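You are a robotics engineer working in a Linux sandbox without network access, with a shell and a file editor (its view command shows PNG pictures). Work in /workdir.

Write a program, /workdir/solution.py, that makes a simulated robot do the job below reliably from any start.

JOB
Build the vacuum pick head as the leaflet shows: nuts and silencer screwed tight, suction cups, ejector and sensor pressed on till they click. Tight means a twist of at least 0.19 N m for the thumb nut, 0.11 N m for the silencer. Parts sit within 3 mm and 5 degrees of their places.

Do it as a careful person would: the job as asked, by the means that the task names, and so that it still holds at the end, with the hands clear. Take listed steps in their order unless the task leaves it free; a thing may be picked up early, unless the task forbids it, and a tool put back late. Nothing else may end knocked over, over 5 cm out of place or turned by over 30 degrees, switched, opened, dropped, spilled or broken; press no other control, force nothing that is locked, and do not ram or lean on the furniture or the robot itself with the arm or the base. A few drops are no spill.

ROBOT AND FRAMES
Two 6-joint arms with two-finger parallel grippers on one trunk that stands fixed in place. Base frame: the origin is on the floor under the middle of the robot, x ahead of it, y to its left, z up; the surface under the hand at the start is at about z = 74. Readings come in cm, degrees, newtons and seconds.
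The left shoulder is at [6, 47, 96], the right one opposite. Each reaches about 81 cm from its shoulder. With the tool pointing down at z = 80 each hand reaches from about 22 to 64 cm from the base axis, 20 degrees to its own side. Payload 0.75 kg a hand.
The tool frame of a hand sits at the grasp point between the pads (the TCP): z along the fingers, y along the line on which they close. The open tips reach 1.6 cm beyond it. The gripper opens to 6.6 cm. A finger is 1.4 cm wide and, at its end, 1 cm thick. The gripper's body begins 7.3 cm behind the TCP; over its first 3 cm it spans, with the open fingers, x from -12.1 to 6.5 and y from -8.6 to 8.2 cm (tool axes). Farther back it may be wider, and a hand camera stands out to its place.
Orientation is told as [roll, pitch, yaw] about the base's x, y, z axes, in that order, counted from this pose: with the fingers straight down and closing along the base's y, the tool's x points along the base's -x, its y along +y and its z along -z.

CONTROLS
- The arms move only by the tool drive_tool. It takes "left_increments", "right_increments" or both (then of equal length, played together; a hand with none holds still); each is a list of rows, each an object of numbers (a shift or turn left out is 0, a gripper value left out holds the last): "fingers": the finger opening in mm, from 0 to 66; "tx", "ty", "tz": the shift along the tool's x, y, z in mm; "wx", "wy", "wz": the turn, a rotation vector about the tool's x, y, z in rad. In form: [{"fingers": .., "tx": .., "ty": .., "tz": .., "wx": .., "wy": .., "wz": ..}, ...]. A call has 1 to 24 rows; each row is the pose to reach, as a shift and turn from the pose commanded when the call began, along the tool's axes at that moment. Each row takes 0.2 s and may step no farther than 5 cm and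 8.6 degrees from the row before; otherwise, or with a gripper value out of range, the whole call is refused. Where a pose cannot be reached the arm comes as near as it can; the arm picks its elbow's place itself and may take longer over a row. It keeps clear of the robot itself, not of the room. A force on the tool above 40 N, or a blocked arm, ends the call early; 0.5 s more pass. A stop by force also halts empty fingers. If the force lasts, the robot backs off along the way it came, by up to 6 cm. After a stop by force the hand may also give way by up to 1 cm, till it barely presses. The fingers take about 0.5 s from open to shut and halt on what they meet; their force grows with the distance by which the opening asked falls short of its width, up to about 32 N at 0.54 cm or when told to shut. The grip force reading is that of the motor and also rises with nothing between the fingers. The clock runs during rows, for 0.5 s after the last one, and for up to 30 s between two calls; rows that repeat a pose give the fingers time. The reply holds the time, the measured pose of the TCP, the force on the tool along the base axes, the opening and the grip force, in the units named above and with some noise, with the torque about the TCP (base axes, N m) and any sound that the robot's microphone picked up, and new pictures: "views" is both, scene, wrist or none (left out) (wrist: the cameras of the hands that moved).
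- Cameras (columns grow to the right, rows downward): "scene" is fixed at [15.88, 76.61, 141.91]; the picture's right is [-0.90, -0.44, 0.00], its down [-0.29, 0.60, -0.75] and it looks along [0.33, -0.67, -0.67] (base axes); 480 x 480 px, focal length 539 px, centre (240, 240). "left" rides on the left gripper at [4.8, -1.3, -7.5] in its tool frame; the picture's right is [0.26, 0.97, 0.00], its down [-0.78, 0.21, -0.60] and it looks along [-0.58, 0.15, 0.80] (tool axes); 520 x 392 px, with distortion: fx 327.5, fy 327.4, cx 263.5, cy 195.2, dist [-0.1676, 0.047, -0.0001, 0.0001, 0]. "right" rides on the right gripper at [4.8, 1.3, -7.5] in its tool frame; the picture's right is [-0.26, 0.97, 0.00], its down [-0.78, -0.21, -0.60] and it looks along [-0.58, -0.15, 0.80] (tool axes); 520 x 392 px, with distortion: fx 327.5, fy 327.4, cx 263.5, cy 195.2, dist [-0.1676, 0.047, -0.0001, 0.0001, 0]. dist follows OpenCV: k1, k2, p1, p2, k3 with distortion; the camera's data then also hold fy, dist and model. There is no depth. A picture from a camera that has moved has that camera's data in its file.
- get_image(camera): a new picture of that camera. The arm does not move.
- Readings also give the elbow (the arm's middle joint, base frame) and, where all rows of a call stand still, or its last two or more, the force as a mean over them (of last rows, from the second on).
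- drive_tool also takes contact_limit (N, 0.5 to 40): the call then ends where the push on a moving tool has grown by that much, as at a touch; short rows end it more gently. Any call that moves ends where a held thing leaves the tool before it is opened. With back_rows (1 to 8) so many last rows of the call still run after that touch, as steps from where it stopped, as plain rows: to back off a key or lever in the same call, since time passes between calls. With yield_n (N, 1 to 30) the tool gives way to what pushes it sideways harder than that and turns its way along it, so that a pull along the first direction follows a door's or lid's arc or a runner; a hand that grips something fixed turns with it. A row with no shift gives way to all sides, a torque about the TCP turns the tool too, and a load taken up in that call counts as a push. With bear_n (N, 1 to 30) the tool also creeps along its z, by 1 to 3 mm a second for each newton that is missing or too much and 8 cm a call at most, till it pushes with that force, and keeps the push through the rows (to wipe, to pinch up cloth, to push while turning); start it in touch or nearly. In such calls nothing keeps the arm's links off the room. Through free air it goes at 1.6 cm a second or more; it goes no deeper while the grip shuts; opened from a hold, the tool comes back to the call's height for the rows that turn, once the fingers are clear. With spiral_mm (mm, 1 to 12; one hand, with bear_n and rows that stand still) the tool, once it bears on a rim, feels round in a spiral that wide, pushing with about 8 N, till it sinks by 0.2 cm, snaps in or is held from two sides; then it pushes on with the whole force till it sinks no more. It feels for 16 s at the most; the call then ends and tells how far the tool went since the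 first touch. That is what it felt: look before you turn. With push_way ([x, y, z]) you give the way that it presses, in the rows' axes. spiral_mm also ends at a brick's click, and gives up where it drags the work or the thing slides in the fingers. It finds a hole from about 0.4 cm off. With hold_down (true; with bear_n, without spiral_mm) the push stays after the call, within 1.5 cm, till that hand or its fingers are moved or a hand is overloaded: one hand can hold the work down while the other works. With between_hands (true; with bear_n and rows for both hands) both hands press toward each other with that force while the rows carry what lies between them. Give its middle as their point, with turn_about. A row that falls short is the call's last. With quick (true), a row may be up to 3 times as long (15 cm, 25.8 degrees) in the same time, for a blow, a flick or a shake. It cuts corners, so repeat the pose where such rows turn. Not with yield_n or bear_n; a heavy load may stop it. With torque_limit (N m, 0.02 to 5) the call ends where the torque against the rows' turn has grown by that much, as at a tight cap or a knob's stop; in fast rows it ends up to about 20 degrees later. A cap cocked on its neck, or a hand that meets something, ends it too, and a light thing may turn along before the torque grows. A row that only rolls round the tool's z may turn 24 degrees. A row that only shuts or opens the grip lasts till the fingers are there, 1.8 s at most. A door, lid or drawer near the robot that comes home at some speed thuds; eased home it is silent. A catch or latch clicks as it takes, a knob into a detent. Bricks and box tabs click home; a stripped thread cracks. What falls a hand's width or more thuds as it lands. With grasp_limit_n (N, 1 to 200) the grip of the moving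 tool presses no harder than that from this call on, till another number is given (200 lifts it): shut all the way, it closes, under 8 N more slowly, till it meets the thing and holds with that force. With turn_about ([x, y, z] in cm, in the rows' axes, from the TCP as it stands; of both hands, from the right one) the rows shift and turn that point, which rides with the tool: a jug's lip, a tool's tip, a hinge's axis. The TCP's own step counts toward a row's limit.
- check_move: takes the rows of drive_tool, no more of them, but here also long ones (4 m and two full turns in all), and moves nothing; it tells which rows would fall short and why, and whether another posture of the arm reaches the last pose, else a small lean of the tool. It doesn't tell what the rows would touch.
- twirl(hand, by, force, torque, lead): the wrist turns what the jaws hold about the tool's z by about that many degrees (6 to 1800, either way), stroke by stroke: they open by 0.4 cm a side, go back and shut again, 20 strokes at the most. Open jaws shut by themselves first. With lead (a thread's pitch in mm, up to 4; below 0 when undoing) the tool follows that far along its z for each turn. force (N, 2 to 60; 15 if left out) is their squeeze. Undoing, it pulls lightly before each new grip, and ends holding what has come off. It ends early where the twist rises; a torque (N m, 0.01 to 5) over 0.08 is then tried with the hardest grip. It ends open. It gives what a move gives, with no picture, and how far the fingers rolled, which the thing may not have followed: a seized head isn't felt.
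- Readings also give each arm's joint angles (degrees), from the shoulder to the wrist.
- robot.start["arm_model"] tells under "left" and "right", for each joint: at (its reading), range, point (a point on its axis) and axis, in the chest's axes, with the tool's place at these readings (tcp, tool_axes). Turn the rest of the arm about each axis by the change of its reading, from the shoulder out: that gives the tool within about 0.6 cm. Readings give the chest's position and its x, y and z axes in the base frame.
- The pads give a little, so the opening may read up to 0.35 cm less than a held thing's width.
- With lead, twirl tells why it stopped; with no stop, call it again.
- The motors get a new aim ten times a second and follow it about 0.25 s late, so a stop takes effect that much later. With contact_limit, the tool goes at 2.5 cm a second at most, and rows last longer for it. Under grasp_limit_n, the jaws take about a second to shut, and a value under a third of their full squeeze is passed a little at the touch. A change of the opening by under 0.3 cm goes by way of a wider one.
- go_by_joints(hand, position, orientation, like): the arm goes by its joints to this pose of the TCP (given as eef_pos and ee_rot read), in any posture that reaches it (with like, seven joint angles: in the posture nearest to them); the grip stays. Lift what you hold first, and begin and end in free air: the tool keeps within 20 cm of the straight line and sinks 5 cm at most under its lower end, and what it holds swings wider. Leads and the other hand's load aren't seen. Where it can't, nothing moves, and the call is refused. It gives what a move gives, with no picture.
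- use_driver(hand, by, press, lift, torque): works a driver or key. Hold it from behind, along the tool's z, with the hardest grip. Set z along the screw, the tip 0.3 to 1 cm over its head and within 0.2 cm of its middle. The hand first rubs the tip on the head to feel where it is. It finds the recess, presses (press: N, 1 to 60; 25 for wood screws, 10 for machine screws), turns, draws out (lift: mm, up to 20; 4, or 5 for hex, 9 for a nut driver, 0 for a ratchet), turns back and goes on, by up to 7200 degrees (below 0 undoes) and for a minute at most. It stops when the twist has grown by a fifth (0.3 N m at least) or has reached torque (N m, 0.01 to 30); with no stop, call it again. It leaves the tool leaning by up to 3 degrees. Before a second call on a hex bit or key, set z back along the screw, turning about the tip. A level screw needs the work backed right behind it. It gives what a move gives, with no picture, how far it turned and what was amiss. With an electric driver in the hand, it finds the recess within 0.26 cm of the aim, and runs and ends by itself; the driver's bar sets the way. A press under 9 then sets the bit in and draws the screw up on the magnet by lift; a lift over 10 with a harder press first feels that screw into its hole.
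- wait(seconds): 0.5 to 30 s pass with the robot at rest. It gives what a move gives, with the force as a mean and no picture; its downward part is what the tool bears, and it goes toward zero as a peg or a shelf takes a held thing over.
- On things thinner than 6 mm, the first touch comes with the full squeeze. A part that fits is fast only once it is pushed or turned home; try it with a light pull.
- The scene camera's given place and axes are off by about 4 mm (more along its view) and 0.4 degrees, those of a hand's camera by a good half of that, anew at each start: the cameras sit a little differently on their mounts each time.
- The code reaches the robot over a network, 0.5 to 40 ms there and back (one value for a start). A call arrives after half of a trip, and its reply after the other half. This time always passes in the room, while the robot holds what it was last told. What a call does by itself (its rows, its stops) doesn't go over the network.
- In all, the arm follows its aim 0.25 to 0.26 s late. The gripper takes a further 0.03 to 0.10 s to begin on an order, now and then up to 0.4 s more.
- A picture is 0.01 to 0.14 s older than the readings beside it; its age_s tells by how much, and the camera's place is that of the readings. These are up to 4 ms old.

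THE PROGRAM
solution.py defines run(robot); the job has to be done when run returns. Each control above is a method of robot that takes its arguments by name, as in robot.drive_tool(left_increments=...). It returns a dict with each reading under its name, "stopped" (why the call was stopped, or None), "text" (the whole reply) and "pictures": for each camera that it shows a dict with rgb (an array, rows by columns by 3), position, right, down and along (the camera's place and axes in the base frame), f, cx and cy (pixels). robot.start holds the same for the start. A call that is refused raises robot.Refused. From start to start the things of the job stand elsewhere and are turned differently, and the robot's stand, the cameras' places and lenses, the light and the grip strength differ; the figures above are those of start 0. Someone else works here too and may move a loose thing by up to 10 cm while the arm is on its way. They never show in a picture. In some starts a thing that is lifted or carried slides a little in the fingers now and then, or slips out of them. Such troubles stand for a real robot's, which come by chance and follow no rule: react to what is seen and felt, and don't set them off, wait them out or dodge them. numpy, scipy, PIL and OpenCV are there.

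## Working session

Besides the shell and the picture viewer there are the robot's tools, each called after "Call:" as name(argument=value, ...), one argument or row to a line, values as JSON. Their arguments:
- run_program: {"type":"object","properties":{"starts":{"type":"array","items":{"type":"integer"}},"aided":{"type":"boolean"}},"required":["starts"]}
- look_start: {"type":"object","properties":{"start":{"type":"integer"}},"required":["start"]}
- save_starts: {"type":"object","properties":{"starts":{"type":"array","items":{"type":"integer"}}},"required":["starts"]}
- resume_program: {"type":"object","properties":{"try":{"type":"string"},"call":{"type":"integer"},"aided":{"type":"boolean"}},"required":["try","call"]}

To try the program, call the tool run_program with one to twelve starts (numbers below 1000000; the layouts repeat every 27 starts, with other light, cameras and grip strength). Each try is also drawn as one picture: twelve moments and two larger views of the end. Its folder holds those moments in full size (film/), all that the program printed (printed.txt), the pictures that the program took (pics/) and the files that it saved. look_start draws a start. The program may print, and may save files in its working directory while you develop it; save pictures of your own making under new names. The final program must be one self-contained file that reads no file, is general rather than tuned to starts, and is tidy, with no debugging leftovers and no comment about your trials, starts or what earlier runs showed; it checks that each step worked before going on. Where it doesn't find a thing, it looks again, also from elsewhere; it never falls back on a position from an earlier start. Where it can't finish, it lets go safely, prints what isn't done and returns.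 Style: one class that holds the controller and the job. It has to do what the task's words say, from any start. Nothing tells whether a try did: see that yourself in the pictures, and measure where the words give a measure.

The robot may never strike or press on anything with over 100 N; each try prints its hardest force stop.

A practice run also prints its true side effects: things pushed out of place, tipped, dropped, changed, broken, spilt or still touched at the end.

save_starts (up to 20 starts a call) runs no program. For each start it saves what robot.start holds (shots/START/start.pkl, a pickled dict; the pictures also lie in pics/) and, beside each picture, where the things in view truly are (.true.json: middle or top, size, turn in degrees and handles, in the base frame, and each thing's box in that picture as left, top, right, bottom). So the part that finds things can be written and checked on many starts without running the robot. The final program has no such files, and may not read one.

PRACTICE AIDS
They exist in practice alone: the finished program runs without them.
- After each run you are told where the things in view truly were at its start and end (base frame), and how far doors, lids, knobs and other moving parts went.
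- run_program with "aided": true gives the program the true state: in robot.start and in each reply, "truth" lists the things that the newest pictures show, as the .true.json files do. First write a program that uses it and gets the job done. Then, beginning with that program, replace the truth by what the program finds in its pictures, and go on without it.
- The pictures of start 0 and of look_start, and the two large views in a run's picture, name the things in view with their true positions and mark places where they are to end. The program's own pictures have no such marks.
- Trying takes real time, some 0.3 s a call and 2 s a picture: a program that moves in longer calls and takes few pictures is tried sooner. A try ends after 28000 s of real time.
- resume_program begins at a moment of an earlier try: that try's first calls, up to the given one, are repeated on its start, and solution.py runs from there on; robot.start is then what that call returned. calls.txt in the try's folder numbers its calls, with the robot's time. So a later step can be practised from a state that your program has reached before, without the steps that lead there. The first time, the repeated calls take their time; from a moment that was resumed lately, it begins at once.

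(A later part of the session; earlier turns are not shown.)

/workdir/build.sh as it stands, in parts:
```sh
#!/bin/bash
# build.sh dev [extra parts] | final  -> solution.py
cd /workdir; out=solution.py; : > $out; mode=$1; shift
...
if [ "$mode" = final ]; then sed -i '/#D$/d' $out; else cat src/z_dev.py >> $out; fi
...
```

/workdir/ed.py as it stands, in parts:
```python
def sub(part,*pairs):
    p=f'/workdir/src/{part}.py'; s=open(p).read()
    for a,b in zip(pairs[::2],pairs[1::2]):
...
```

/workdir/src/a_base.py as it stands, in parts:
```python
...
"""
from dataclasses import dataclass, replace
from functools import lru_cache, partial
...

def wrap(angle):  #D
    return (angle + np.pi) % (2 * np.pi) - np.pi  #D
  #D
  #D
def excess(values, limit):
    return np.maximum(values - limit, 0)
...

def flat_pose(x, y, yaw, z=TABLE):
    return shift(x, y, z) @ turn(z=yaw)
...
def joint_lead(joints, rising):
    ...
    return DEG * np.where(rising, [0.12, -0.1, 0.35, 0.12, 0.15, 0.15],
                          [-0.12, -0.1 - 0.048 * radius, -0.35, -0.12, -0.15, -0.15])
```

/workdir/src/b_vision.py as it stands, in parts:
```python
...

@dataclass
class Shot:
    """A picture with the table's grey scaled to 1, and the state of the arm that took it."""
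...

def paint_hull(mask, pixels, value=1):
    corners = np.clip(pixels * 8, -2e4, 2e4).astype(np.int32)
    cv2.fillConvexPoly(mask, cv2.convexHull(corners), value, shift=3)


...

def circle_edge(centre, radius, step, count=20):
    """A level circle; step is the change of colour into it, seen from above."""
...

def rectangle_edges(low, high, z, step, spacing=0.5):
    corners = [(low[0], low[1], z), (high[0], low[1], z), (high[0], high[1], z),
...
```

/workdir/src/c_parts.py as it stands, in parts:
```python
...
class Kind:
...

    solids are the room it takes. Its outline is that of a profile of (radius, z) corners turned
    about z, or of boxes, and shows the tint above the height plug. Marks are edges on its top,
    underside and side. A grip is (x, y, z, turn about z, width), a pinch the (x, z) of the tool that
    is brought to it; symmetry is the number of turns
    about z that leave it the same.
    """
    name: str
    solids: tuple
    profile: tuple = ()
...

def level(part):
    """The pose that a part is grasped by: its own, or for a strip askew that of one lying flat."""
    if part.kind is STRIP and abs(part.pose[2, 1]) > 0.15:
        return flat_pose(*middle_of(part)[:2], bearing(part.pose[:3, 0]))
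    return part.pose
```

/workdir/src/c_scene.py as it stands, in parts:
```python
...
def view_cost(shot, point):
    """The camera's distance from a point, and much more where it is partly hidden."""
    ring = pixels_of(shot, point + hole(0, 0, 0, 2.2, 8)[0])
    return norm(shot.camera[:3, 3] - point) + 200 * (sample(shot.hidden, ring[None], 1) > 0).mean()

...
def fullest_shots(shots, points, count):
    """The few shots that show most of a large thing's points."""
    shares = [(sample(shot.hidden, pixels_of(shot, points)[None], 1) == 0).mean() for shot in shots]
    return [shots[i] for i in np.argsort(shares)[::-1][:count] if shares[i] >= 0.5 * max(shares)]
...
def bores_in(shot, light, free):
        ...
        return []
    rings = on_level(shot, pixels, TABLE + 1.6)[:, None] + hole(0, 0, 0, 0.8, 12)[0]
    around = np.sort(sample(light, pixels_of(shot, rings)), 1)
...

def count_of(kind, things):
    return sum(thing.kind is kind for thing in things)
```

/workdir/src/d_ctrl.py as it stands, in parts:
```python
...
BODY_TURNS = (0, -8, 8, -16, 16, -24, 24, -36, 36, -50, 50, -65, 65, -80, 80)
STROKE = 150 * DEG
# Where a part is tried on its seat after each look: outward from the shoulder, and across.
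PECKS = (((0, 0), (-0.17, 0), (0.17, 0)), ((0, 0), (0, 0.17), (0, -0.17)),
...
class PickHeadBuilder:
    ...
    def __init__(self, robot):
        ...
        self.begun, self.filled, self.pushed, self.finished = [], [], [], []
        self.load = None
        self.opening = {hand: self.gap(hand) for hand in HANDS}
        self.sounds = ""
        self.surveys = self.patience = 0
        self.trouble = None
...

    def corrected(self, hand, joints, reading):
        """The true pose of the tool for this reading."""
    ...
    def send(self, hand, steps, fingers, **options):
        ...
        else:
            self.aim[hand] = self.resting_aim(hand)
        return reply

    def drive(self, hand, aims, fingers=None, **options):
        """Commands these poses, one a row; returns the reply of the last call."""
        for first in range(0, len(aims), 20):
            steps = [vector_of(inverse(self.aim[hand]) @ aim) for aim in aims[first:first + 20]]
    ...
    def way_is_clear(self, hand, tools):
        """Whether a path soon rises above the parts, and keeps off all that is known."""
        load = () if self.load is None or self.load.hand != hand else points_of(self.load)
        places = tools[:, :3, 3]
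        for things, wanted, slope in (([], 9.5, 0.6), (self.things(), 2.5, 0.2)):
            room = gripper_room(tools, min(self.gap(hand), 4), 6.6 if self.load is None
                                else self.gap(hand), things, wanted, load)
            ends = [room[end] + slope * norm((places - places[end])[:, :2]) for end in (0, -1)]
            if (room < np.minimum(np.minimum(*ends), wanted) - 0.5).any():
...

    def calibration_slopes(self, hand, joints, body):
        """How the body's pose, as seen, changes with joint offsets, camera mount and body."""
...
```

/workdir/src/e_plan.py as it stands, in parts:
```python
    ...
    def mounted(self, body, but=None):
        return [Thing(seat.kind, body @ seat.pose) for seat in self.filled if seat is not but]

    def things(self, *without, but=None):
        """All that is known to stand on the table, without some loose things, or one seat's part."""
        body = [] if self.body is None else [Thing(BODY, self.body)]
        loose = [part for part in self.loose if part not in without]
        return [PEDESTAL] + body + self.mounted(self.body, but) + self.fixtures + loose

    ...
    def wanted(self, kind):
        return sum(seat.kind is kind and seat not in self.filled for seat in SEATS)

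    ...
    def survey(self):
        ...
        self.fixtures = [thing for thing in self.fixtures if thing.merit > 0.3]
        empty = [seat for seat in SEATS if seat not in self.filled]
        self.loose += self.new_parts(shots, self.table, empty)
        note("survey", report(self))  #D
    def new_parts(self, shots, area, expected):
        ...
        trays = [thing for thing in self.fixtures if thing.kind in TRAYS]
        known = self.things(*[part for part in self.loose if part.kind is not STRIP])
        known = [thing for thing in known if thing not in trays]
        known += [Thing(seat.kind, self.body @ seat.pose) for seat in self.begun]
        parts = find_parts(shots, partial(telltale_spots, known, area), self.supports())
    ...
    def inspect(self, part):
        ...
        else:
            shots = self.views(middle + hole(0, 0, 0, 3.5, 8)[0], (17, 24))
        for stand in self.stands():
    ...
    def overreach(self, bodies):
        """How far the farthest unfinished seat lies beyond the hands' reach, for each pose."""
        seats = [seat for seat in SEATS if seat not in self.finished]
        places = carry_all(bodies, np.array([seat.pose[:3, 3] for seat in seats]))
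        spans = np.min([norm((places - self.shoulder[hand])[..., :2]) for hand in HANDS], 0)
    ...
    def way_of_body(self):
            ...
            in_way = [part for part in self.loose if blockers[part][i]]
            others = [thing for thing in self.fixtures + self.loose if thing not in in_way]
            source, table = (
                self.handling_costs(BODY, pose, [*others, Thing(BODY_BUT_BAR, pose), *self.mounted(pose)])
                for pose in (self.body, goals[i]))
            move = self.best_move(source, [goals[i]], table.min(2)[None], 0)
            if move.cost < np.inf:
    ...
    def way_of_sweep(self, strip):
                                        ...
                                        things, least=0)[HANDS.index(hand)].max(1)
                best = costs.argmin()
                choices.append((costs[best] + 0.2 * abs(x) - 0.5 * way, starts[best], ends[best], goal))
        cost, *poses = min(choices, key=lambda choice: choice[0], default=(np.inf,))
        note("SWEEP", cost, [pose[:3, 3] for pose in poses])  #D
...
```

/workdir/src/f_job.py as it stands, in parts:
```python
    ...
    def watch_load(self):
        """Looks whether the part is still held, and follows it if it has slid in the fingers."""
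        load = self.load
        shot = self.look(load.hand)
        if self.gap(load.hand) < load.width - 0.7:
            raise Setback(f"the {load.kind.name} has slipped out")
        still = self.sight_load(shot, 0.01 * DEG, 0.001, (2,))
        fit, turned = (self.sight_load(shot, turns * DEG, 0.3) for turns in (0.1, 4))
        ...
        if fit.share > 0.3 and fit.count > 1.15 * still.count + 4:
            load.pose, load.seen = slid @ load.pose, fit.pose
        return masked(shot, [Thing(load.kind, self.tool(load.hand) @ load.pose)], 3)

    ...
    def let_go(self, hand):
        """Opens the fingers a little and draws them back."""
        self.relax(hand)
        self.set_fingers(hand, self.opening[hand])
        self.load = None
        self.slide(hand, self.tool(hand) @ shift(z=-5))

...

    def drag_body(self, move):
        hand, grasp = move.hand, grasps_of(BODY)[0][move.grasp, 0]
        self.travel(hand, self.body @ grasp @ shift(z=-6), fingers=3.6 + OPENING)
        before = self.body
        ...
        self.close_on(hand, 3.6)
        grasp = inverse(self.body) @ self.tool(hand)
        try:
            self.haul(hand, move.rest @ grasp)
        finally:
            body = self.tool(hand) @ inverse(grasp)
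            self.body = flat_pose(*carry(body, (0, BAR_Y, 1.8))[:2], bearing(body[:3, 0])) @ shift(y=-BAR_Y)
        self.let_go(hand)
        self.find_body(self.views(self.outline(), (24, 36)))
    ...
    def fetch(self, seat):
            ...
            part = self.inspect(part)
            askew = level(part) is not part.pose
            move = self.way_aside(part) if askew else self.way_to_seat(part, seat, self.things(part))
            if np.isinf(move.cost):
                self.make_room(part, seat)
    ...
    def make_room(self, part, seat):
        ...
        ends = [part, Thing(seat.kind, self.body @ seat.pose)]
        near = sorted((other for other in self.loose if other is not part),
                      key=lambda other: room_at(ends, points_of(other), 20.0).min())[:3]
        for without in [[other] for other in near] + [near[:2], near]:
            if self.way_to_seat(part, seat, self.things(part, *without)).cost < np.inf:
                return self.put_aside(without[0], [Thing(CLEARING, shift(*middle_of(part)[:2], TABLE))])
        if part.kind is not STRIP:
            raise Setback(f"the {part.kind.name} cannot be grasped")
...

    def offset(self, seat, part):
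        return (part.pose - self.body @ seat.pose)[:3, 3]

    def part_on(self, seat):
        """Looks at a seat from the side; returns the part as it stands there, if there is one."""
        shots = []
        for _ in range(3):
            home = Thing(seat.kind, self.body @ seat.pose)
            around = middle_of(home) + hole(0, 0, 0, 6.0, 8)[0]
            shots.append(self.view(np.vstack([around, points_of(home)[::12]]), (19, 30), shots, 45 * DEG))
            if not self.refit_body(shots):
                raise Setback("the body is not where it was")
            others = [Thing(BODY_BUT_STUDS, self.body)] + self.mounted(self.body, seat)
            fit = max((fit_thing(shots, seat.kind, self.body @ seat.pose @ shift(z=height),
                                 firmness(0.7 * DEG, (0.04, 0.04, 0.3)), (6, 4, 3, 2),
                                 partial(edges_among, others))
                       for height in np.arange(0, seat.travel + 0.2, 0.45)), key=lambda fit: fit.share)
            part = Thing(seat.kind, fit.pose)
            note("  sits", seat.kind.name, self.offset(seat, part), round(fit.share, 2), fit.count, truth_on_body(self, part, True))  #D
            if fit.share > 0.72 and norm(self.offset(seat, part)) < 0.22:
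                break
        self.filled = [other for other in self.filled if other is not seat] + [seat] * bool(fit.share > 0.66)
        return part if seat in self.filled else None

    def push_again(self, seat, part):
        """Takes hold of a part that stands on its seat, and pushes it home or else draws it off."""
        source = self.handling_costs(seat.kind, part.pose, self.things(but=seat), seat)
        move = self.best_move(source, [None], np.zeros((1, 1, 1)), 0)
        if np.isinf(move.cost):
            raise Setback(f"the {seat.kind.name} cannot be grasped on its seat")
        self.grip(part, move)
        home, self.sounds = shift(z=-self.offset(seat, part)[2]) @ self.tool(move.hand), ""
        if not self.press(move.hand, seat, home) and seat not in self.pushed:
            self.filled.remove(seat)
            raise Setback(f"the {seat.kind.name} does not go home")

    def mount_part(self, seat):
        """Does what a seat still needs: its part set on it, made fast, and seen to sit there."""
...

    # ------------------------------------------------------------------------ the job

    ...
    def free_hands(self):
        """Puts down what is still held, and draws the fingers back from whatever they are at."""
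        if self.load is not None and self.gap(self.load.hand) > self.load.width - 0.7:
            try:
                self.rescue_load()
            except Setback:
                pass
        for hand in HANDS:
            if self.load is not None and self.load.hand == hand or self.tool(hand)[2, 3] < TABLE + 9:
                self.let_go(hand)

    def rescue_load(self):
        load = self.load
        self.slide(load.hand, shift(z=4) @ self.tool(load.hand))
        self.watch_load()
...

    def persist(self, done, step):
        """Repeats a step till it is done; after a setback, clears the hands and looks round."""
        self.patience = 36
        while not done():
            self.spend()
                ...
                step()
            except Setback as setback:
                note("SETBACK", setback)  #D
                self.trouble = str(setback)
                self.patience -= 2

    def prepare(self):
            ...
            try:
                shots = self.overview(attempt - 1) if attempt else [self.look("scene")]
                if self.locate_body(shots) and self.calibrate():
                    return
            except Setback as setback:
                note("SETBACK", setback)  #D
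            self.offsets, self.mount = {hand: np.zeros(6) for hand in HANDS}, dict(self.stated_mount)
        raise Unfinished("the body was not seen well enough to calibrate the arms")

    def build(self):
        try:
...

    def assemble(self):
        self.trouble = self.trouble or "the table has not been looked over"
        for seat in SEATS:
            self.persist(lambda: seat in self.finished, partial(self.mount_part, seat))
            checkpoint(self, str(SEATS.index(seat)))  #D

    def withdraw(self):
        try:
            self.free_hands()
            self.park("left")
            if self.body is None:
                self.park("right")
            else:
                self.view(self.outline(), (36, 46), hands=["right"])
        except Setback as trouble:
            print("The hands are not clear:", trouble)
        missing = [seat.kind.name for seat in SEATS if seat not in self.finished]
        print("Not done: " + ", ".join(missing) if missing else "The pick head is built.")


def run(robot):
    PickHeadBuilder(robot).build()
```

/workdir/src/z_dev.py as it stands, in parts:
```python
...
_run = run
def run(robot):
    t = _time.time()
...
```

```bash
cd /workdir && cat > tmp/e30.py <<'EOF'
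import sys; sys.path.insert(0,'/workdir')
from ed import *
sub('a_base',
'''def wrap(angle):  #D
    return (angle + np.pi) % (2 * np.pi) - np.pi  #D
  #D
  #D
''','',
'''                          [-0.12, -0.1 - 0.048 * radius, -0.35, -0.12, -0.15, -0.15])
''','''                          [-0.12, -0.1 - 0.048 * radius, -0.35, -0.12, -0.15, -0.15])

''',
'''def flat_pose(x, y, yaw, z=TABLE):''','''def twisted(pose, angle):
    """The pose turned about the plumb line through its own place."""
    return shift(*pose[:3, 3]) @ turn(z=angle) @ shift(*-pose[:3, 3]) @ pose


def flat_pose(x, y, yaw, z=TABLE):''')
sub('f_job',
'''            load.pose, load.seen = slid @ load.pose, fit.pose
''','''            load.pose = min(slid @ load.pose, fit.pose,
                            key=lambda pose: norm((pose - load.pose)[:3, 3]))
            load.seen = fit.pose
            note("  SLID to", load.pose[:3, 3], load.pose is fit.pose)  #D
''',
'''        grasp = inverse(self.body) @ self.tool(hand)
        try:
''','''        way = np.round(vector_of(inverse(self.body) @ move.rest)[2], 2)
        grasp = inverse(self.body) @ twisted(self.tool(hand), np.sign(way) * GRIP_PLAY)
        try:
''',
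'''            self.body = flat_pose(*carry(body, (0, BAR_Y, 1.8))[:2], bearing(body[:3, 0])) @ shift(y=-BAR_Y)
''','''            x, y, _ = carry(body, (0, BAR_Y, 1.8))
            self.body = flat_pose(x, y, bearing(body[:3, 0])) @ shift(y=-BAR_Y)
''',
'''    def drag_body(self, move):
''','''    def drag_body(self, move):
        """Drags the body to the rest of a move; to turn it, the hand must turn farther."""
''')
sub('d_ctrl','''STROKE = 150 * DEG
''','''STROKE, GRIP_PLAY = 150 * DEG, 10 * DEG
''')
EOF
python3 tmp/e30.py && grep -n wrap src/*.py; awk 'length>100 && !/#D$/ {print FILENAME":"FNR": "$0}' src/[a-f]_*.py
```

```text
src/b_vision.py:116:     """The model points that have a picture edge near them, those edges, and how many are in view."""
src/c_parts.py:22:     underside and side. A grip is (x, y, z, turn about z, width), a pinch the (x, z) of the tool that
src/c_parts.py:114:              top_marks=(hole(0, 0, 1.5, 0.32, 30),), under_marks=(hole(0, 0, 0, 0.32, 30), rim(0, 0.6)),
src/c_parts.py:120: EJECTOR = turned("ejector", ((0.45, 0), (0.55, 0.25), (0.55, 1.35), (0.95, 1.35), (0.94, 3.0), (0.8, 3.2)),
src/c_parts.py:150: UNSEEN = Kind("unseen", (block((-50, -70, 0), (30, 70, 9)), Solid(BOARD, np.array([70, 4.0, 15.3]))))
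src/c_parts.py:179:     return np.linspace(corners, np.roll(corners, 2, 0), 96 // len(corners) - 3, False).reshape(-1, 3)
src/c_parts.py:334:     edges = chosen(edges, sample(shot.hidden, pixels_of(shot, carry(pose, edges[0]))[None], 1)[0] == 0)
src/c_scene.py:15:     """A map of the level z, each place from the camera most nearly over it, and where it is known."""
src/c_scene.py:77:         return [(bar < 0) * np.where(covered & (bar < -0.5), -0.2, 1) - 0.3 * (abs(bar - 1.4) < 0.6),
src/d_ctrl.py:205:         place, command = self.joints_for(hand, self.tool(hand)), arm_joints(shoulder, self.aim[hand])
src/d_ctrl.py:301:         sag = (0, 0.28 * (joint_lead(joints, True) + joint_lead(joints, False))[1], 0.14 * DEG, 0, 0, 0)
src/d_ctrl.py:377:             blocked = room_at(self.things(), target - lines[:, None] * np.arange(3.5, 12)[:, None], 1.0)
src/d_ctrl.py:425:                 camera = self.corrected(shot.hand, shot.joints, shot.reading) @ self.mount[shot.hand]
src/e_plan.py:7:         """All that is known to stand on the table, without some loose things, or one seat's part."""
src/e_plan.py:245:                 self.handling_costs(BODY, pose, [*others, Thing(BODY_BUT_BAR, pose), *self.mounted(pose)])
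src/e_plan.py:275:                 choices.append((costs[best] + 0.2 * abs(x) - 0.5 * way, starts[best], ends[best], goal))
src/f_job.py:127:                 way = [Thing(BODY, self.body @ motion(share * vector_of(inverse(self.body) @ move.rest)))
src/f_job.py:195:             move = self.way_aside(part) if askew else self.way_to_seat(part, seat, self.things(part))
src/f_job.py:211:                 return self.put_aside(without[0], [Thing(CLEARING, shift(*middle_of(part)[:2], TABLE))])
src/f_job.py:238:                 self.slide(hand, shift(z=(entry - self.tool(hand))[2, 3] + 0.8) @ self.tool(hand), 1.0)
src/f_job.py:371:             shots.append(self.view(np.vstack([around, points_of(home)[::12]]), (19, 30), shots, 45 * DEG))
src/f_job.py:378:                        for height in np.arange(0, seat.travel + 0.2, 0.45)), key=lambda fit: fit.share)
src/f_job.py:383:         self.filled = [other for other in self.filled if other is not seat] + [seat] * bool(fit.share > 0.66)
src/f_job.py:416:             height = np.clip(self.offset(seat, Thing(seat.kind, self.tool(load.hand) @ load.pose))[2], 0, seat.travel)
src/f_job.py:417:             self.screw(load.hand, seat, Thing(seat.kind, self.body @ seat.pose @ shift(z=height)), 0 if part else seat.turns)
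src/f_job.py:438:             if self.load is not None and self.load.hand == hand or self.tool(hand)[2, 3] < TABLE + 9:
src/f_job.py:478:             self.offsets, self.mount = {hand: np.zeros(6) for hand in HANDS}, dict(self.stated_mount)
```

```bash
cd /workdir && cat > tmp/e31.py <<'EOF'
import sys; sys.path.insert(0,'/workdir')
from ed import *
sub('b_vision',
'''    """The model points that have a picture edge near them, those edges, and how many are in view."""''',
'''    """Model points with a picture edge near them, those edges, and how many points are in view."""''',
'''def paint_hull(mask, pixels, value=1):
    corners = np.clip(pixels * 8, -2e4, 2e4).astype(np.int32)
    cv2.fillConvexPoly(mask, cv2.convexHull(corners), value, shift=3)
''','''def shown(shot, points):
    """Which points lie within the picture and are not hidden in it."""
    return sample(shot.hidden, pixels_of(shot, points)[None], 1)[0] == 0


def paint_hull(mask, pixels):
    corners = np.clip(pixels * 8, -2e4, 2e4).astype(np.int32)
    cv2.fillConvexPoly(mask, cv2.convexHull(corners), 1, shift=3)
''')
block('c_parts','''    solids are the room it takes.''','''    """
    name: str''','''    solids are the room it takes. Its outline is that of a profile of (radius, z) corners turned
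    about z, or of boxes, and shows the tint above the height plug. Marks are edges on its top,
    underside and side. A grip is (x, y, z, turn about z, width), and a pinch the (x, z) of the
    tool that is brought to it. symmetry is the number of turns about z that leave it the same,
    and lying holds the tilts at which it rests on its side, in degrees.
''')
sub('c_parts',
'''             top_marks=(hole(0, 0, 1.5, 0.32, 30),), under_marks=(hole(0, 0, 0, 0.32, 30), rim(0, 0.6)),
             lying=(90, 40))''','''             top_marks=(hole(0, 0, 1.5, 0.32, 30),),
             under_marks=(hole(0, 0, 0, 0.32, 30), rim(0, 0.6)), lying=(90, 40))''',
'''(0.95, 1.35), (0.94, 3.0), (0.8, 3.2)),
                 2.4, 1.9, tint=(0.8, -0.25, -0.55), plug=1.35, under_marks=(hole(0, 0, 0, 0.45),))''',
'''(0.95, 1.35), (0.94, 3.0),
                             (0.8, 3.2)), 2.4, 1.9, tint=(0.8, -0.25, -0.55), plug=1.35,
                 under_marks=(hole(0, 0, 0, 0.45),))''',
'''UNSEEN = Kind("unseen", (block((-50, -70, 0), (30, 70, 9)), Solid(BOARD, np.array([70, 4.0, 15.3]))))''',
'''# All the room that parts and leaflet may take, kept clear till the table has been looked over.
UNSEEN = Kind("unseen", (block((-50, -70, 0), (30, 70, 9)),
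                         Solid(BOARD, np.array([70, 4.0, 15.3]))))''',
'''    return np.linspace(corners, np.roll(corners, 2, 0), 96 // len(corners) - 3, False).reshape(-1, 3)''',
'''    count = 96 // len(corners) - 3
    return np.linspace(corners, np.roll(corners, 2, 0), count, endpoint=False).reshape(-1, 3)''',
'''    edges = chosen(edges, sample(shot.hidden, pixels_of(shot, carry(pose, edges[0]))[None], 1)[0] == 0)''',
'''    edges = chosen(edges, shown(shot, carry(pose, edges[0])))''')
sub('c_scene',
'''"""A map of the level z, each place from the camera most nearly over it, and where it is known."""''',
'''"""A map of the level z, each place from the nearest camera, and where it is known."""''',
'''        return [(bar < 0) * np.where(covered & (bar < -0.5), -0.2, 1) - 0.3 * (abs(bar - 1.4) < 0.6),
                0.4 * (outside(BLOCK, x, y) < 0)]''',
'''        within = (bar < 0) * np.where(covered & (bar < -0.5), -0.2, 1)
        return [within - 0.3 * (abs(bar - 1.4) < 0.6), 0.4 * (outside(BLOCK, x, y) < 0)]''',
'''    ring = pixels_of(shot, point + hole(0, 0, 0, 2.2, 8)[0])
    return norm(shot.camera[:3, 3] - point) + 200 * (sample(shot.hidden, ring[None], 1) > 0).mean()''',
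'''    return norm(shot.camera[:3, 3] - point) + 200 * (~shown(shot, point + ring_of(2.2))).mean()''',
'''    shares = [(sample(shot.hidden, pixels_of(shot, points)[None], 1) == 0).mean() for shot in shots]''',
'''    shares = [shown(shot, points).mean() for shot in shots]''',
'''[:, None] + hole(0, 0, 0, 0.8, 12)[0]''','''[:, None] + ring_of(0.8, 12)''',
'''def count_of(kind, things):
    return sum(thing.kind is kind for thing in things)
''','''def count_of(kind, things):
    return sum(thing.kind is kind for thing in things)


def without(items, *unwanted):
    return [item for item in items if item not in unwanted]

''')
block('b_vision','def circle_edge(','def rectangle_edges','''def ring_of(radius, count=8):
    """Points on a level circle about the origin."""
    angles = np.arange(count) * 2 * np.pi / count
    return radius * np.c_[np.cos(angles), np.sin(angles), np.zeros(count)]


def circle_edge(centre, radius, step, count=20):
    """A level circle; step is the change of colour into it, seen from above."""
    spokes = ring_of(1.0, count)
    return np.add(centre, radius * spokes), np.cross(UP, spokes), np.tile(step, (count, 1))


''')
sub('d_ctrl',
'''        place, command = self.joints_for(hand, self.tool(hand)), arm_joints(shoulder, self.aim[hand])
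''','''        place = self.joints_for(hand, self.tool(hand))
        command = arm_joints(shoulder, self.aim[hand])
''',
'''        sag = (0, 0.28 * (joint_lead(joints, True) + joint_lead(joints, False))[1], 0.14 * DEG, 0, 0, 0)
''','''        leads = joint_lead(joints, True) + joint_lead(joints, False)
        sag = (0, 0.28 * leads[1], 0.14 * DEG, 0, 0, 0)
''',
'''            blocked = room_at(self.things(), target - lines[:, None] * np.arange(3.5, 12)[:, None], 1.0)
            costs += 8 * (1 - shares) + 3 * (1 - blocked.min(1)).clip(0, 1)
''','''            rays = target - lines[:, None] * np.arange(3.5, 12)[:, None]
            costs += 8 * (1 - shares) + 3 * (1 - room_at(self.things(), rays, 1.0).min(1)).clip(0, 1)
'''.replace("            costs += 8 * (1 - shares) + 3 * (1 - room_at(self.things(), rays, 1.0).min(1)).clip(0, 1)\n",
"            blocked = (1 - room_at(self.things(), rays, 1.0).min(1)).clip(0, 1)\n            costs += 8 * (1 - shares) + 3 * blocked\n"),
'''                camera = self.corrected(shot.hand, shot.joints, shot.reading) @ self.mount[shot.hand]
                miss = vector_of(inverse(self.body) @ camera @ local)
''','''                miss = vector_of(inverse(self.body) @ self.camera_of(shot) @ local)
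''',
'''        camera = self.corrected(shot.hand, shot.joints, shot.reading) @ self.mount[shot.hand]
        shots, guess''','''        camera = self.camera_of(shot)
        shots, guess''',
'''    def calibration_slopes(self''','''    def camera_of(self, shot):
        """Where the camera was for a shot, by the calibration as it now stands."""
        return self.corrected(shot.hand, shot.joints, shot.reading) @ self.mount[shot.hand]

    def calibration_slopes(self''',
'''            self.aim[hand] = self.resting_aim(hand)
        return reply
''','''            self.aim[hand] = self.resting_aim(hand)
        if self.holds(hand) and self.gap(hand) < self.load.width - 0.7:
            name, self.load = self.load.kind.name, None
            raise Setback(f"the {name} has slipped out")
        return reply
''',
'''    def corrected(self''','''    def holds(self, hand):
        return self.load is not None and self.load.hand == hand

    def corrected(self''',
'''        load = () if self.load is None or self.load.hand != hand else points_of(self.load)
''','''        load = points_of(self.load) if self.holds(hand) else ()
        wide = self.gap(hand) if self.holds(hand) else 6.6
''',
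'''            room = gripper_room(tools, min(self.gap(hand), 4), 6.6 if self.load is None
                                else self.gap(hand), things, wanted, load)
''','''            room = gripper_room(tools, min(self.gap(hand), 4), wide, things, wanted, load)
''',
'''@dataclass
class Load:''','''# A step has also failed where its pictures or poses leave the fitting without an answer.
FAILURES = (Setback, ValueError, cv2.error)


@dataclass
class Load:''')
sub('e_plan',
'''    def things(self, *without, but=None):
        """All that is known to stand on the table, without some loose things, or one seat's part."""
        body = [] if self.body is None else [Thing(BODY, self.body)]
        loose = [part for part in self.loose if part not in without]
''','''    def things(self, *left_out, but=None):
        """All that is known to stand on the table, less some loose things or one seat's part."""
        body = [] if self.body is None else [Thing(BODY, self.body)]
        loose = without(self.loose, *left_out)
''',
'''        return [Thing(seat.kind, body @ seat.pose) for seat in self.filled if seat is not but]''',
'''        return [Thing(seat.kind, body @ seat.pose) for seat in without(self.filled, but)]''',
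'''        empty = [seat for seat in SEATS if seat not in self.filled]
        self.loose += self.new_parts(shots, self.table, empty)''','''        self.loose += self.new_parts(shots, self.table, without(SEATS, *self.filled))''',
'''        known = self.things(*[part for part in self.loose if part.kind is not STRIP])
        known = [thing for thing in known if thing not in trays]
''','''        small = [part for part in self.loose if part.kind is not STRIP]
        known = without(self.things(*small), *trays)
''',
'''        return sum(seat.kind is kind and seat not in self.filled for seat in SEATS)''',
'''        return count_of(kind, without(SEATS, *self.filled))''',
'''middle + hole(0, 0, 0, 3.5, 8)[0]''','''middle + ring_of(3.5)''',
'''        seats = [seat for seat in SEATS if seat not in self.finished]
''','''        seats = without(SEATS, *self.finished)
''',
'''            others = [thing for thing in self.fixtures + self.loose if thing not in in_way]
            source, table = (
                self.handling_costs(BODY, pose, [*others, Thing(BODY_BUT_BAR, pose), *self.mounted(pose)])
                for pose in (self.body, goals[i]))
''','''            others = self.fixtures + without(self.loose, *in_way)
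            source, table = (self.handling_costs(
                BODY, pose, [*others, Thing(BODY_BUT_BAR, pose), *self.mounted(pose)])
                for pose in (self.body, goals[i]))
''',
'''                best = costs.argmin()
                choices.append((costs[best] + 0.2 * abs(x) - 0.5 * way, starts[best], ends[best], goal))
''','''                best, cost = costs.argmin(), costs.min() + 0.2 * abs(x) - 0.5 * way
                choices.append((cost, starts[best], ends[best], goal))
''')
sub('f_job',
'''        if self.gap(load.hand) < load.width - 0.7:
            raise Setback(f"the {load.kind.name} has slipped out")
''','',
'''"""Looks whether the part is still held, and follows it if it has slid in the fingers."""''',
'''"""Follows a part that has slid in the fingers; returns the shot with the part hidden."""''',
'''        self.relax(hand)
        self.set_fingers(hand, self.opening[hand])
        self.load = None
''','''        self.load = None
        self.relax(hand)
        self.set_fingers(hand, self.opening[hand])
''',
'''                way = [Thing(BODY, self.body @ motion(share * vector_of(inverse(self.body) @ move.rest)))
                       for share in (0.3, 0.6, 1.0)]
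                self.put_aside(in_way[0], way)
''','''                way = vector_of(inverse(self.body) @ move.rest)
                self.put_aside(in_way[0], [Thing(BODY, self.body @ motion(share * way))
                                           for share in (0.3, 0.6, 1.0)])
''',
'''            askew = level(part) is not part.pose
            move = self.way_aside(part) if askew else self.way_to_seat(part, seat, self.things(part))
''','''            if is_askew(part):
                move = self.way_aside(part)
            else:
                move = self.way_to_seat(part, seat, self.things(part))
''',
'''        near = sorted((other for other in self.loose if other is not part),
                      key=lambda other: room_at(ends, points_of(other), 20.0).min())[:3]
        for without in [[other] for other in near] + [near[:2], near]:
            if self.way_to_seat(part, seat, self.things(part, *without)).cost < np.inf:
                return self.put_aside(without[0], [Thing(CLEARING, shift(*middle_of(part)[:2], TABLE))])
''','''        near = sorted(without(self.loose, part),
                      key=lambda other: room_at(ends, points_of(other), 20.0).min())[:3]
        clearing = Thing(CLEARING, shift(*middle_of(part)[:2], TABLE))
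        for gone in [[other] for other in near] + [near[:2], near]:
            if gone and self.way_to_seat(part, seat, self.things(part, *gone)).cost < np.inf:
                return self.put_aside(gone[0], [clearing])
''',
'''                self.slide(hand, shift(z=(entry - self.tool(hand))[2, 3] + 0.8) @ self.tool(hand), 1.0)
''','''                rise = entry[2, 3] + 0.8 - self.tool(hand)[2, 3]
                self.slide(hand, shift(z=rise) @ self.tool(hand), 1.0)
''')
block('f_job','''    def offset(self, seat, part):''','''    def push_again''','''    def offset(self, seat, part):
        return (part.pose - self.body @ seat.pose)[:3, 3]

    def fit_on_seat(self, shots, seat):
        """The best fit of a seat's part to the shots, at any height on its way in."""
        others = [Thing(BODY_BUT_STUDS, self.body)] + self.mounted(self.body, seat)
        fits = [fit_thing(shots, seat.kind, self.body @ seat.pose @ shift(z=height),
                          firmness(0.7 * DEG, (0.04, 0.04, 0.3)), (6, 4, 3, 2),
                          partial(edges_among, others))
                for height in np.arange(0, seat.travel + 0.2, 0.45)]
        return max(fits, key=lambda fit: fit.share)

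    def part_on(self, seat):
        """Looks at a seat from the side; returns the part as it stands there, if there is one."""
        shots = []
        for _ in range(3):
            home = Thing(seat.kind, self.body @ seat.pose)
            points = np.vstack([middle_of(home) + ring_of(6.0), points_of(home)[::12]])
            shots.append(self.view(points, (19, 30), shots, 45 * DEG))
            if not self.refit_body(shots):
                raise Setback("the body is not where it was")
            fit = self.fit_on_seat(shots, seat)
            part = Thing(seat.kind, fit.pose)
            note("  sits", seat.kind.name, self.offset(seat, part), round(fit.share, 2), fit.count, truth_on_body(self, part, True))  #D
            if fit.share > 0.72 and norm(self.offset(seat, part)) < 0.22:
                break
        if fit.share > 0.66:
            self.filled = without(self.filled, seat) + [seat]
            return part
        self.begun, self.pushed = without(self.begun, seat), without(self.pushed, seat)
        if seat in self.filled:
            self.filled.remove(seat)
            raise Setback(f"the {seat.kind.name} has not stayed on its seat")
        return None

''')
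block('f_job','''    def mount_part(self, seat):''','''    # ------------------------------------------------------------------------ the job''','''    def is_done(self, seat, part):
        """Whether a part has been made fast and is seen to sit at its place."""
        fast = seat in self.pushed or not (seat.click or seat.twist)
        allowed = 0.22 if self.pushed.count(seat) < 2 else 0.35
        return fast and norm(self.offset(seat, part)) < allowed

    def mount_part(self, seat):
        """Does what a seat still needs: its part set on it, made fast, and seen to sit there."""
        part = self.part_on(seat) if seat in self.begun else None
        if part is not None and self.is_done(seat, part):
            self.finished.append(seat)
        elif self.overreach(self.body) > 0:
            self.bring_body_in_reach()
        elif part is None:
            self.fetch(seat)
            self.insert(seat)
            self.finish(seat, seat.turns)
        else:
            self.push_again(seat, part)
            self.finish(seat, 0)

    def finish(self, seat, turns):
        """Lets go of the part on a seat, after screwing it tight if it has a thread."""
        load, self.load = self.load, None
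        if seat.twist:
            height = self.offset(seat, Thing(seat.kind, self.tool(load.hand) @ load.pose))[2]
            pose = self.body @ seat.pose @ shift(z=np.clip(height, 0, seat.travel))
            self.screw(load.hand, seat, Thing(seat.kind, pose), turns)
        self.pushed.append(seat)
        self.let_go(load.hand)

''')
sub('f_job',
'''        if self.load is not None and self.gap(self.load.hand) > self.load.width - 0.7:
            try:
                self.rescue_load()
            except Setback:
                pass
        for hand in HANDS:
            if self.load is not None and self.load.hand == hand or self.tool(hand)[2, 3] < TABLE + 9:
                self.let_go(hand)
''','''        if self.load is not None:
            with suppress(*FAILURES):
                self.rescue_load()
        for hand in HANDS:
            if self.holds(hand) or self.tool(hand)[2, 3] < TABLE + 9:
                self.let_go(hand)
''',
'''    def rescue_load(self):
''','''    def rescue_load(self):
        """Sets the held part down on a free place, upright if it can be."""
''',
'''            except Setback as setback:
                note("SETBACK", setback)  #D
                self.trouble = str(setback)
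''','''            except FAILURES as failure:
                note("SETBACK", failure, "" if isinstance(failure, Setback) else _tb.format_exc())  #D
                self.trouble = str(failure)
''',
'''            try:
                shots = self.overview(attempt - 1) if attempt else [self.look("scene")]
                if self.locate_body(shots) and self.calibrate():
                    return
            except Setback as setback:
                note("SETBACK", setback)  #D
            self.offsets, self.mount = {hand: np.zeros(6) for hand in HANDS}, dict(self.stated_mount)
''','''            with suppress(*FAILURES):
                shots = self.overview(attempt - 1) if attempt else [self.look("scene")]
                if self.locate_body(shots) and self.calibrate():
                    return
            note("SETBACK in calibration")  #D
            self.offsets = {hand: np.zeros(6) for hand in HANDS}
            self.mount = dict(self.stated_mount)
''')
block('f_job','''    def build(self):''','''def run(robot):''','''    def assemble(self):
        self.trouble = "the table has not been looked over"
        for seat in SEATS:
            self.persist(seat)
            checkpoint(self, str(SEATS.index(seat)))  #D

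    def withdraw(self):
        """Takes the hands clear, with a last look at the whole head if it is complete."""
        self.free_hands()
        self.park("left")
        if len(self.finished) < len(SEATS):
            self.park("right")
        elif not self.refit_body([self.view(self.outline(), (36, 46), hands=["right"])]):
            print("The last look does not show the head as it was built.")

    def build(self):
        try:
            self.prepare()
            checkpoint(self, "cal")  #D
            self.assemble()
        except Unfinished as trouble:
            print("Stopped:", trouble)
        try:
            self.withdraw()
        except FAILURES as failure:
            print("The hands may not be clear:", failure)
        missing = [seat.kind.name for seat in without(SEATS, *self.finished)]
        print("Not done: " + ", ".join(missing) if missing else "The pick head is built.")


''')
sub('f_job',
'''    def persist(self, done, step):
        """Repeats a step till it is done; after a setback, clears the hands and looks round."""
        self.patience = 36
        while not done():''','''    def persist(self, seat):
        """Works on a seat till it is finished; after a setback, frees the hands and looks round."""
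        self.patience = 36
        while seat not in self.finished:''',
'''                step()
''','''                self.mount_part(seat)
''')
sub('c_parts',
'''def level(part):
    """The pose that a part is grasped by: its own, or for a strip askew that of one lying flat."""
    if part.kind is STRIP and abs(part.pose[2, 1]) > 0.15:
''','''def is_askew(part):
    """Whether this is the strip, with one long edge higher than the other."""
    return part.kind is STRIP and abs(part.pose[2, 1]) > 0.15


def level(part):
    """The pose that a part is grasped by: its own, or for a strip askew that of one lying flat."""
    if is_askew(part):
''')
sub('a_base','''from dataclasses import''','''from contextlib import suppress
from dataclasses import''')
EOF
python3 tmp/e31.py && ./build.sh dev; awk 'length>100 && !/#D$/ {print FILENAME":"FNR": "$0}' src/[a-f]_*.py; grep -n "without" src/[a-f]_*.py | grep -v "without(" 
```

```text
2616 solution.py
src/d_ctrl.py:22:# A step has also failed where its pictures or poses leave the fitting without an answer.
src/d_ctrl.py:293:        """Presses down harder by this force, without a move aside."""
```

```bash
cd /workdir && python3 - <<'EOF'
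from ed import *
sub('d_ctrl','''            name, self.load = self.load.kind.name, None
            raise Setback(f"the {name} has slipped out")
''','''            name, gap = self.load.kind.name, self.gap(hand)
            self.load = replace(self.load, width=gap) if gap > 0.3 else None
            raise Setback(f"the {name} has slipped")
''')
EOF
cat > src/x_drop.py <<'EOF'

# ---- practice only: lets a carried part fall now and then, to try the recovery
import zlib
_drop = {"left": 3, "armed": False}
_lift, _drive, _init = PickHeadBuilder.lift, PickHeadBuilder.drive, PickHeadBuilder.__init__
def _new_init(self, robot):
    _drop["rng"] = np.random.default_rng(zlib.crc32(robot.start["pictures"]["scene"]["rgb"].tobytes()))
    _init(self, robot)
def _new_lift(self, part, move):
    _drop["armed"] = False
    _lift(self, part, move)
    chance = {"stem": 0.13, "cup": 0.15, "nut": 0.2}.get(part.kind.name, 0.3)
    _drop["armed"] = _drop["left"] > 0 and _drop["rng"].random() < chance
def _new_drive(self, hand, aims, fingers=None, **options):
    if _drop["armed"] and self.holds(hand) and len(aims) > 3:
        _drop["armed"] = False; _drop["left"] -= 1
        k = int(_drop["rng"].integers(0, len(aims)))
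        if k: _drive(self, hand, aims[:k], fingers, **options)
        note("DROP", self.load.kind.name, (self.tool(hand) @ self.load.pose)[:3, 3], k, len(aims), "on body", carry(inverse(self.body), self.tool(hand)[:3, 3]))
        self.call("drive_tool", **{hand + "_increments": [{"fingers": 10 * self.load.width + 6}] + [{"tx": 0}] * 3 + [{"fingers": 0}] + [{"tx": 0}] * 3})
        return _drive(self, hand, [self.aim[hand]], fingers, **options)
    return _drive(self, hand, aims, fingers, **options)
PickHeadBuilder.lift, PickHeadBuilder.drive, PickHeadBuilder.__init__ = _new_lift, _new_drive, _new_init
EOF
./build.sh dev x_drop && cp -r src old/src_031; (time timeout 500 python3 t44.py 2>&1 | tail -5)
```

```text
2640 solution.py
L5 stem 10(4s) 9(0s) 8(0s) 26E(4s) 9(4s) 15(4s)
L17 stem 23E(5s) 23E(5s) 13(5s) 21E(5s) 21E(5s) 7(0s)
L9 stem 22E(4s) 23E(4s) 23E(4s) 23E(5s) 8(0s) 12(4s)
L13 stem 7(0s) 7(0s) 7(0s) 13(4s) 7(0s) 9(4s)
L16 stem 15(5s) 21E(4s) 9(5s) 7(0s) 14(4s) 13(5s)
real	1m2.400s
user	1m42.356s
sys	0m5.079s
```

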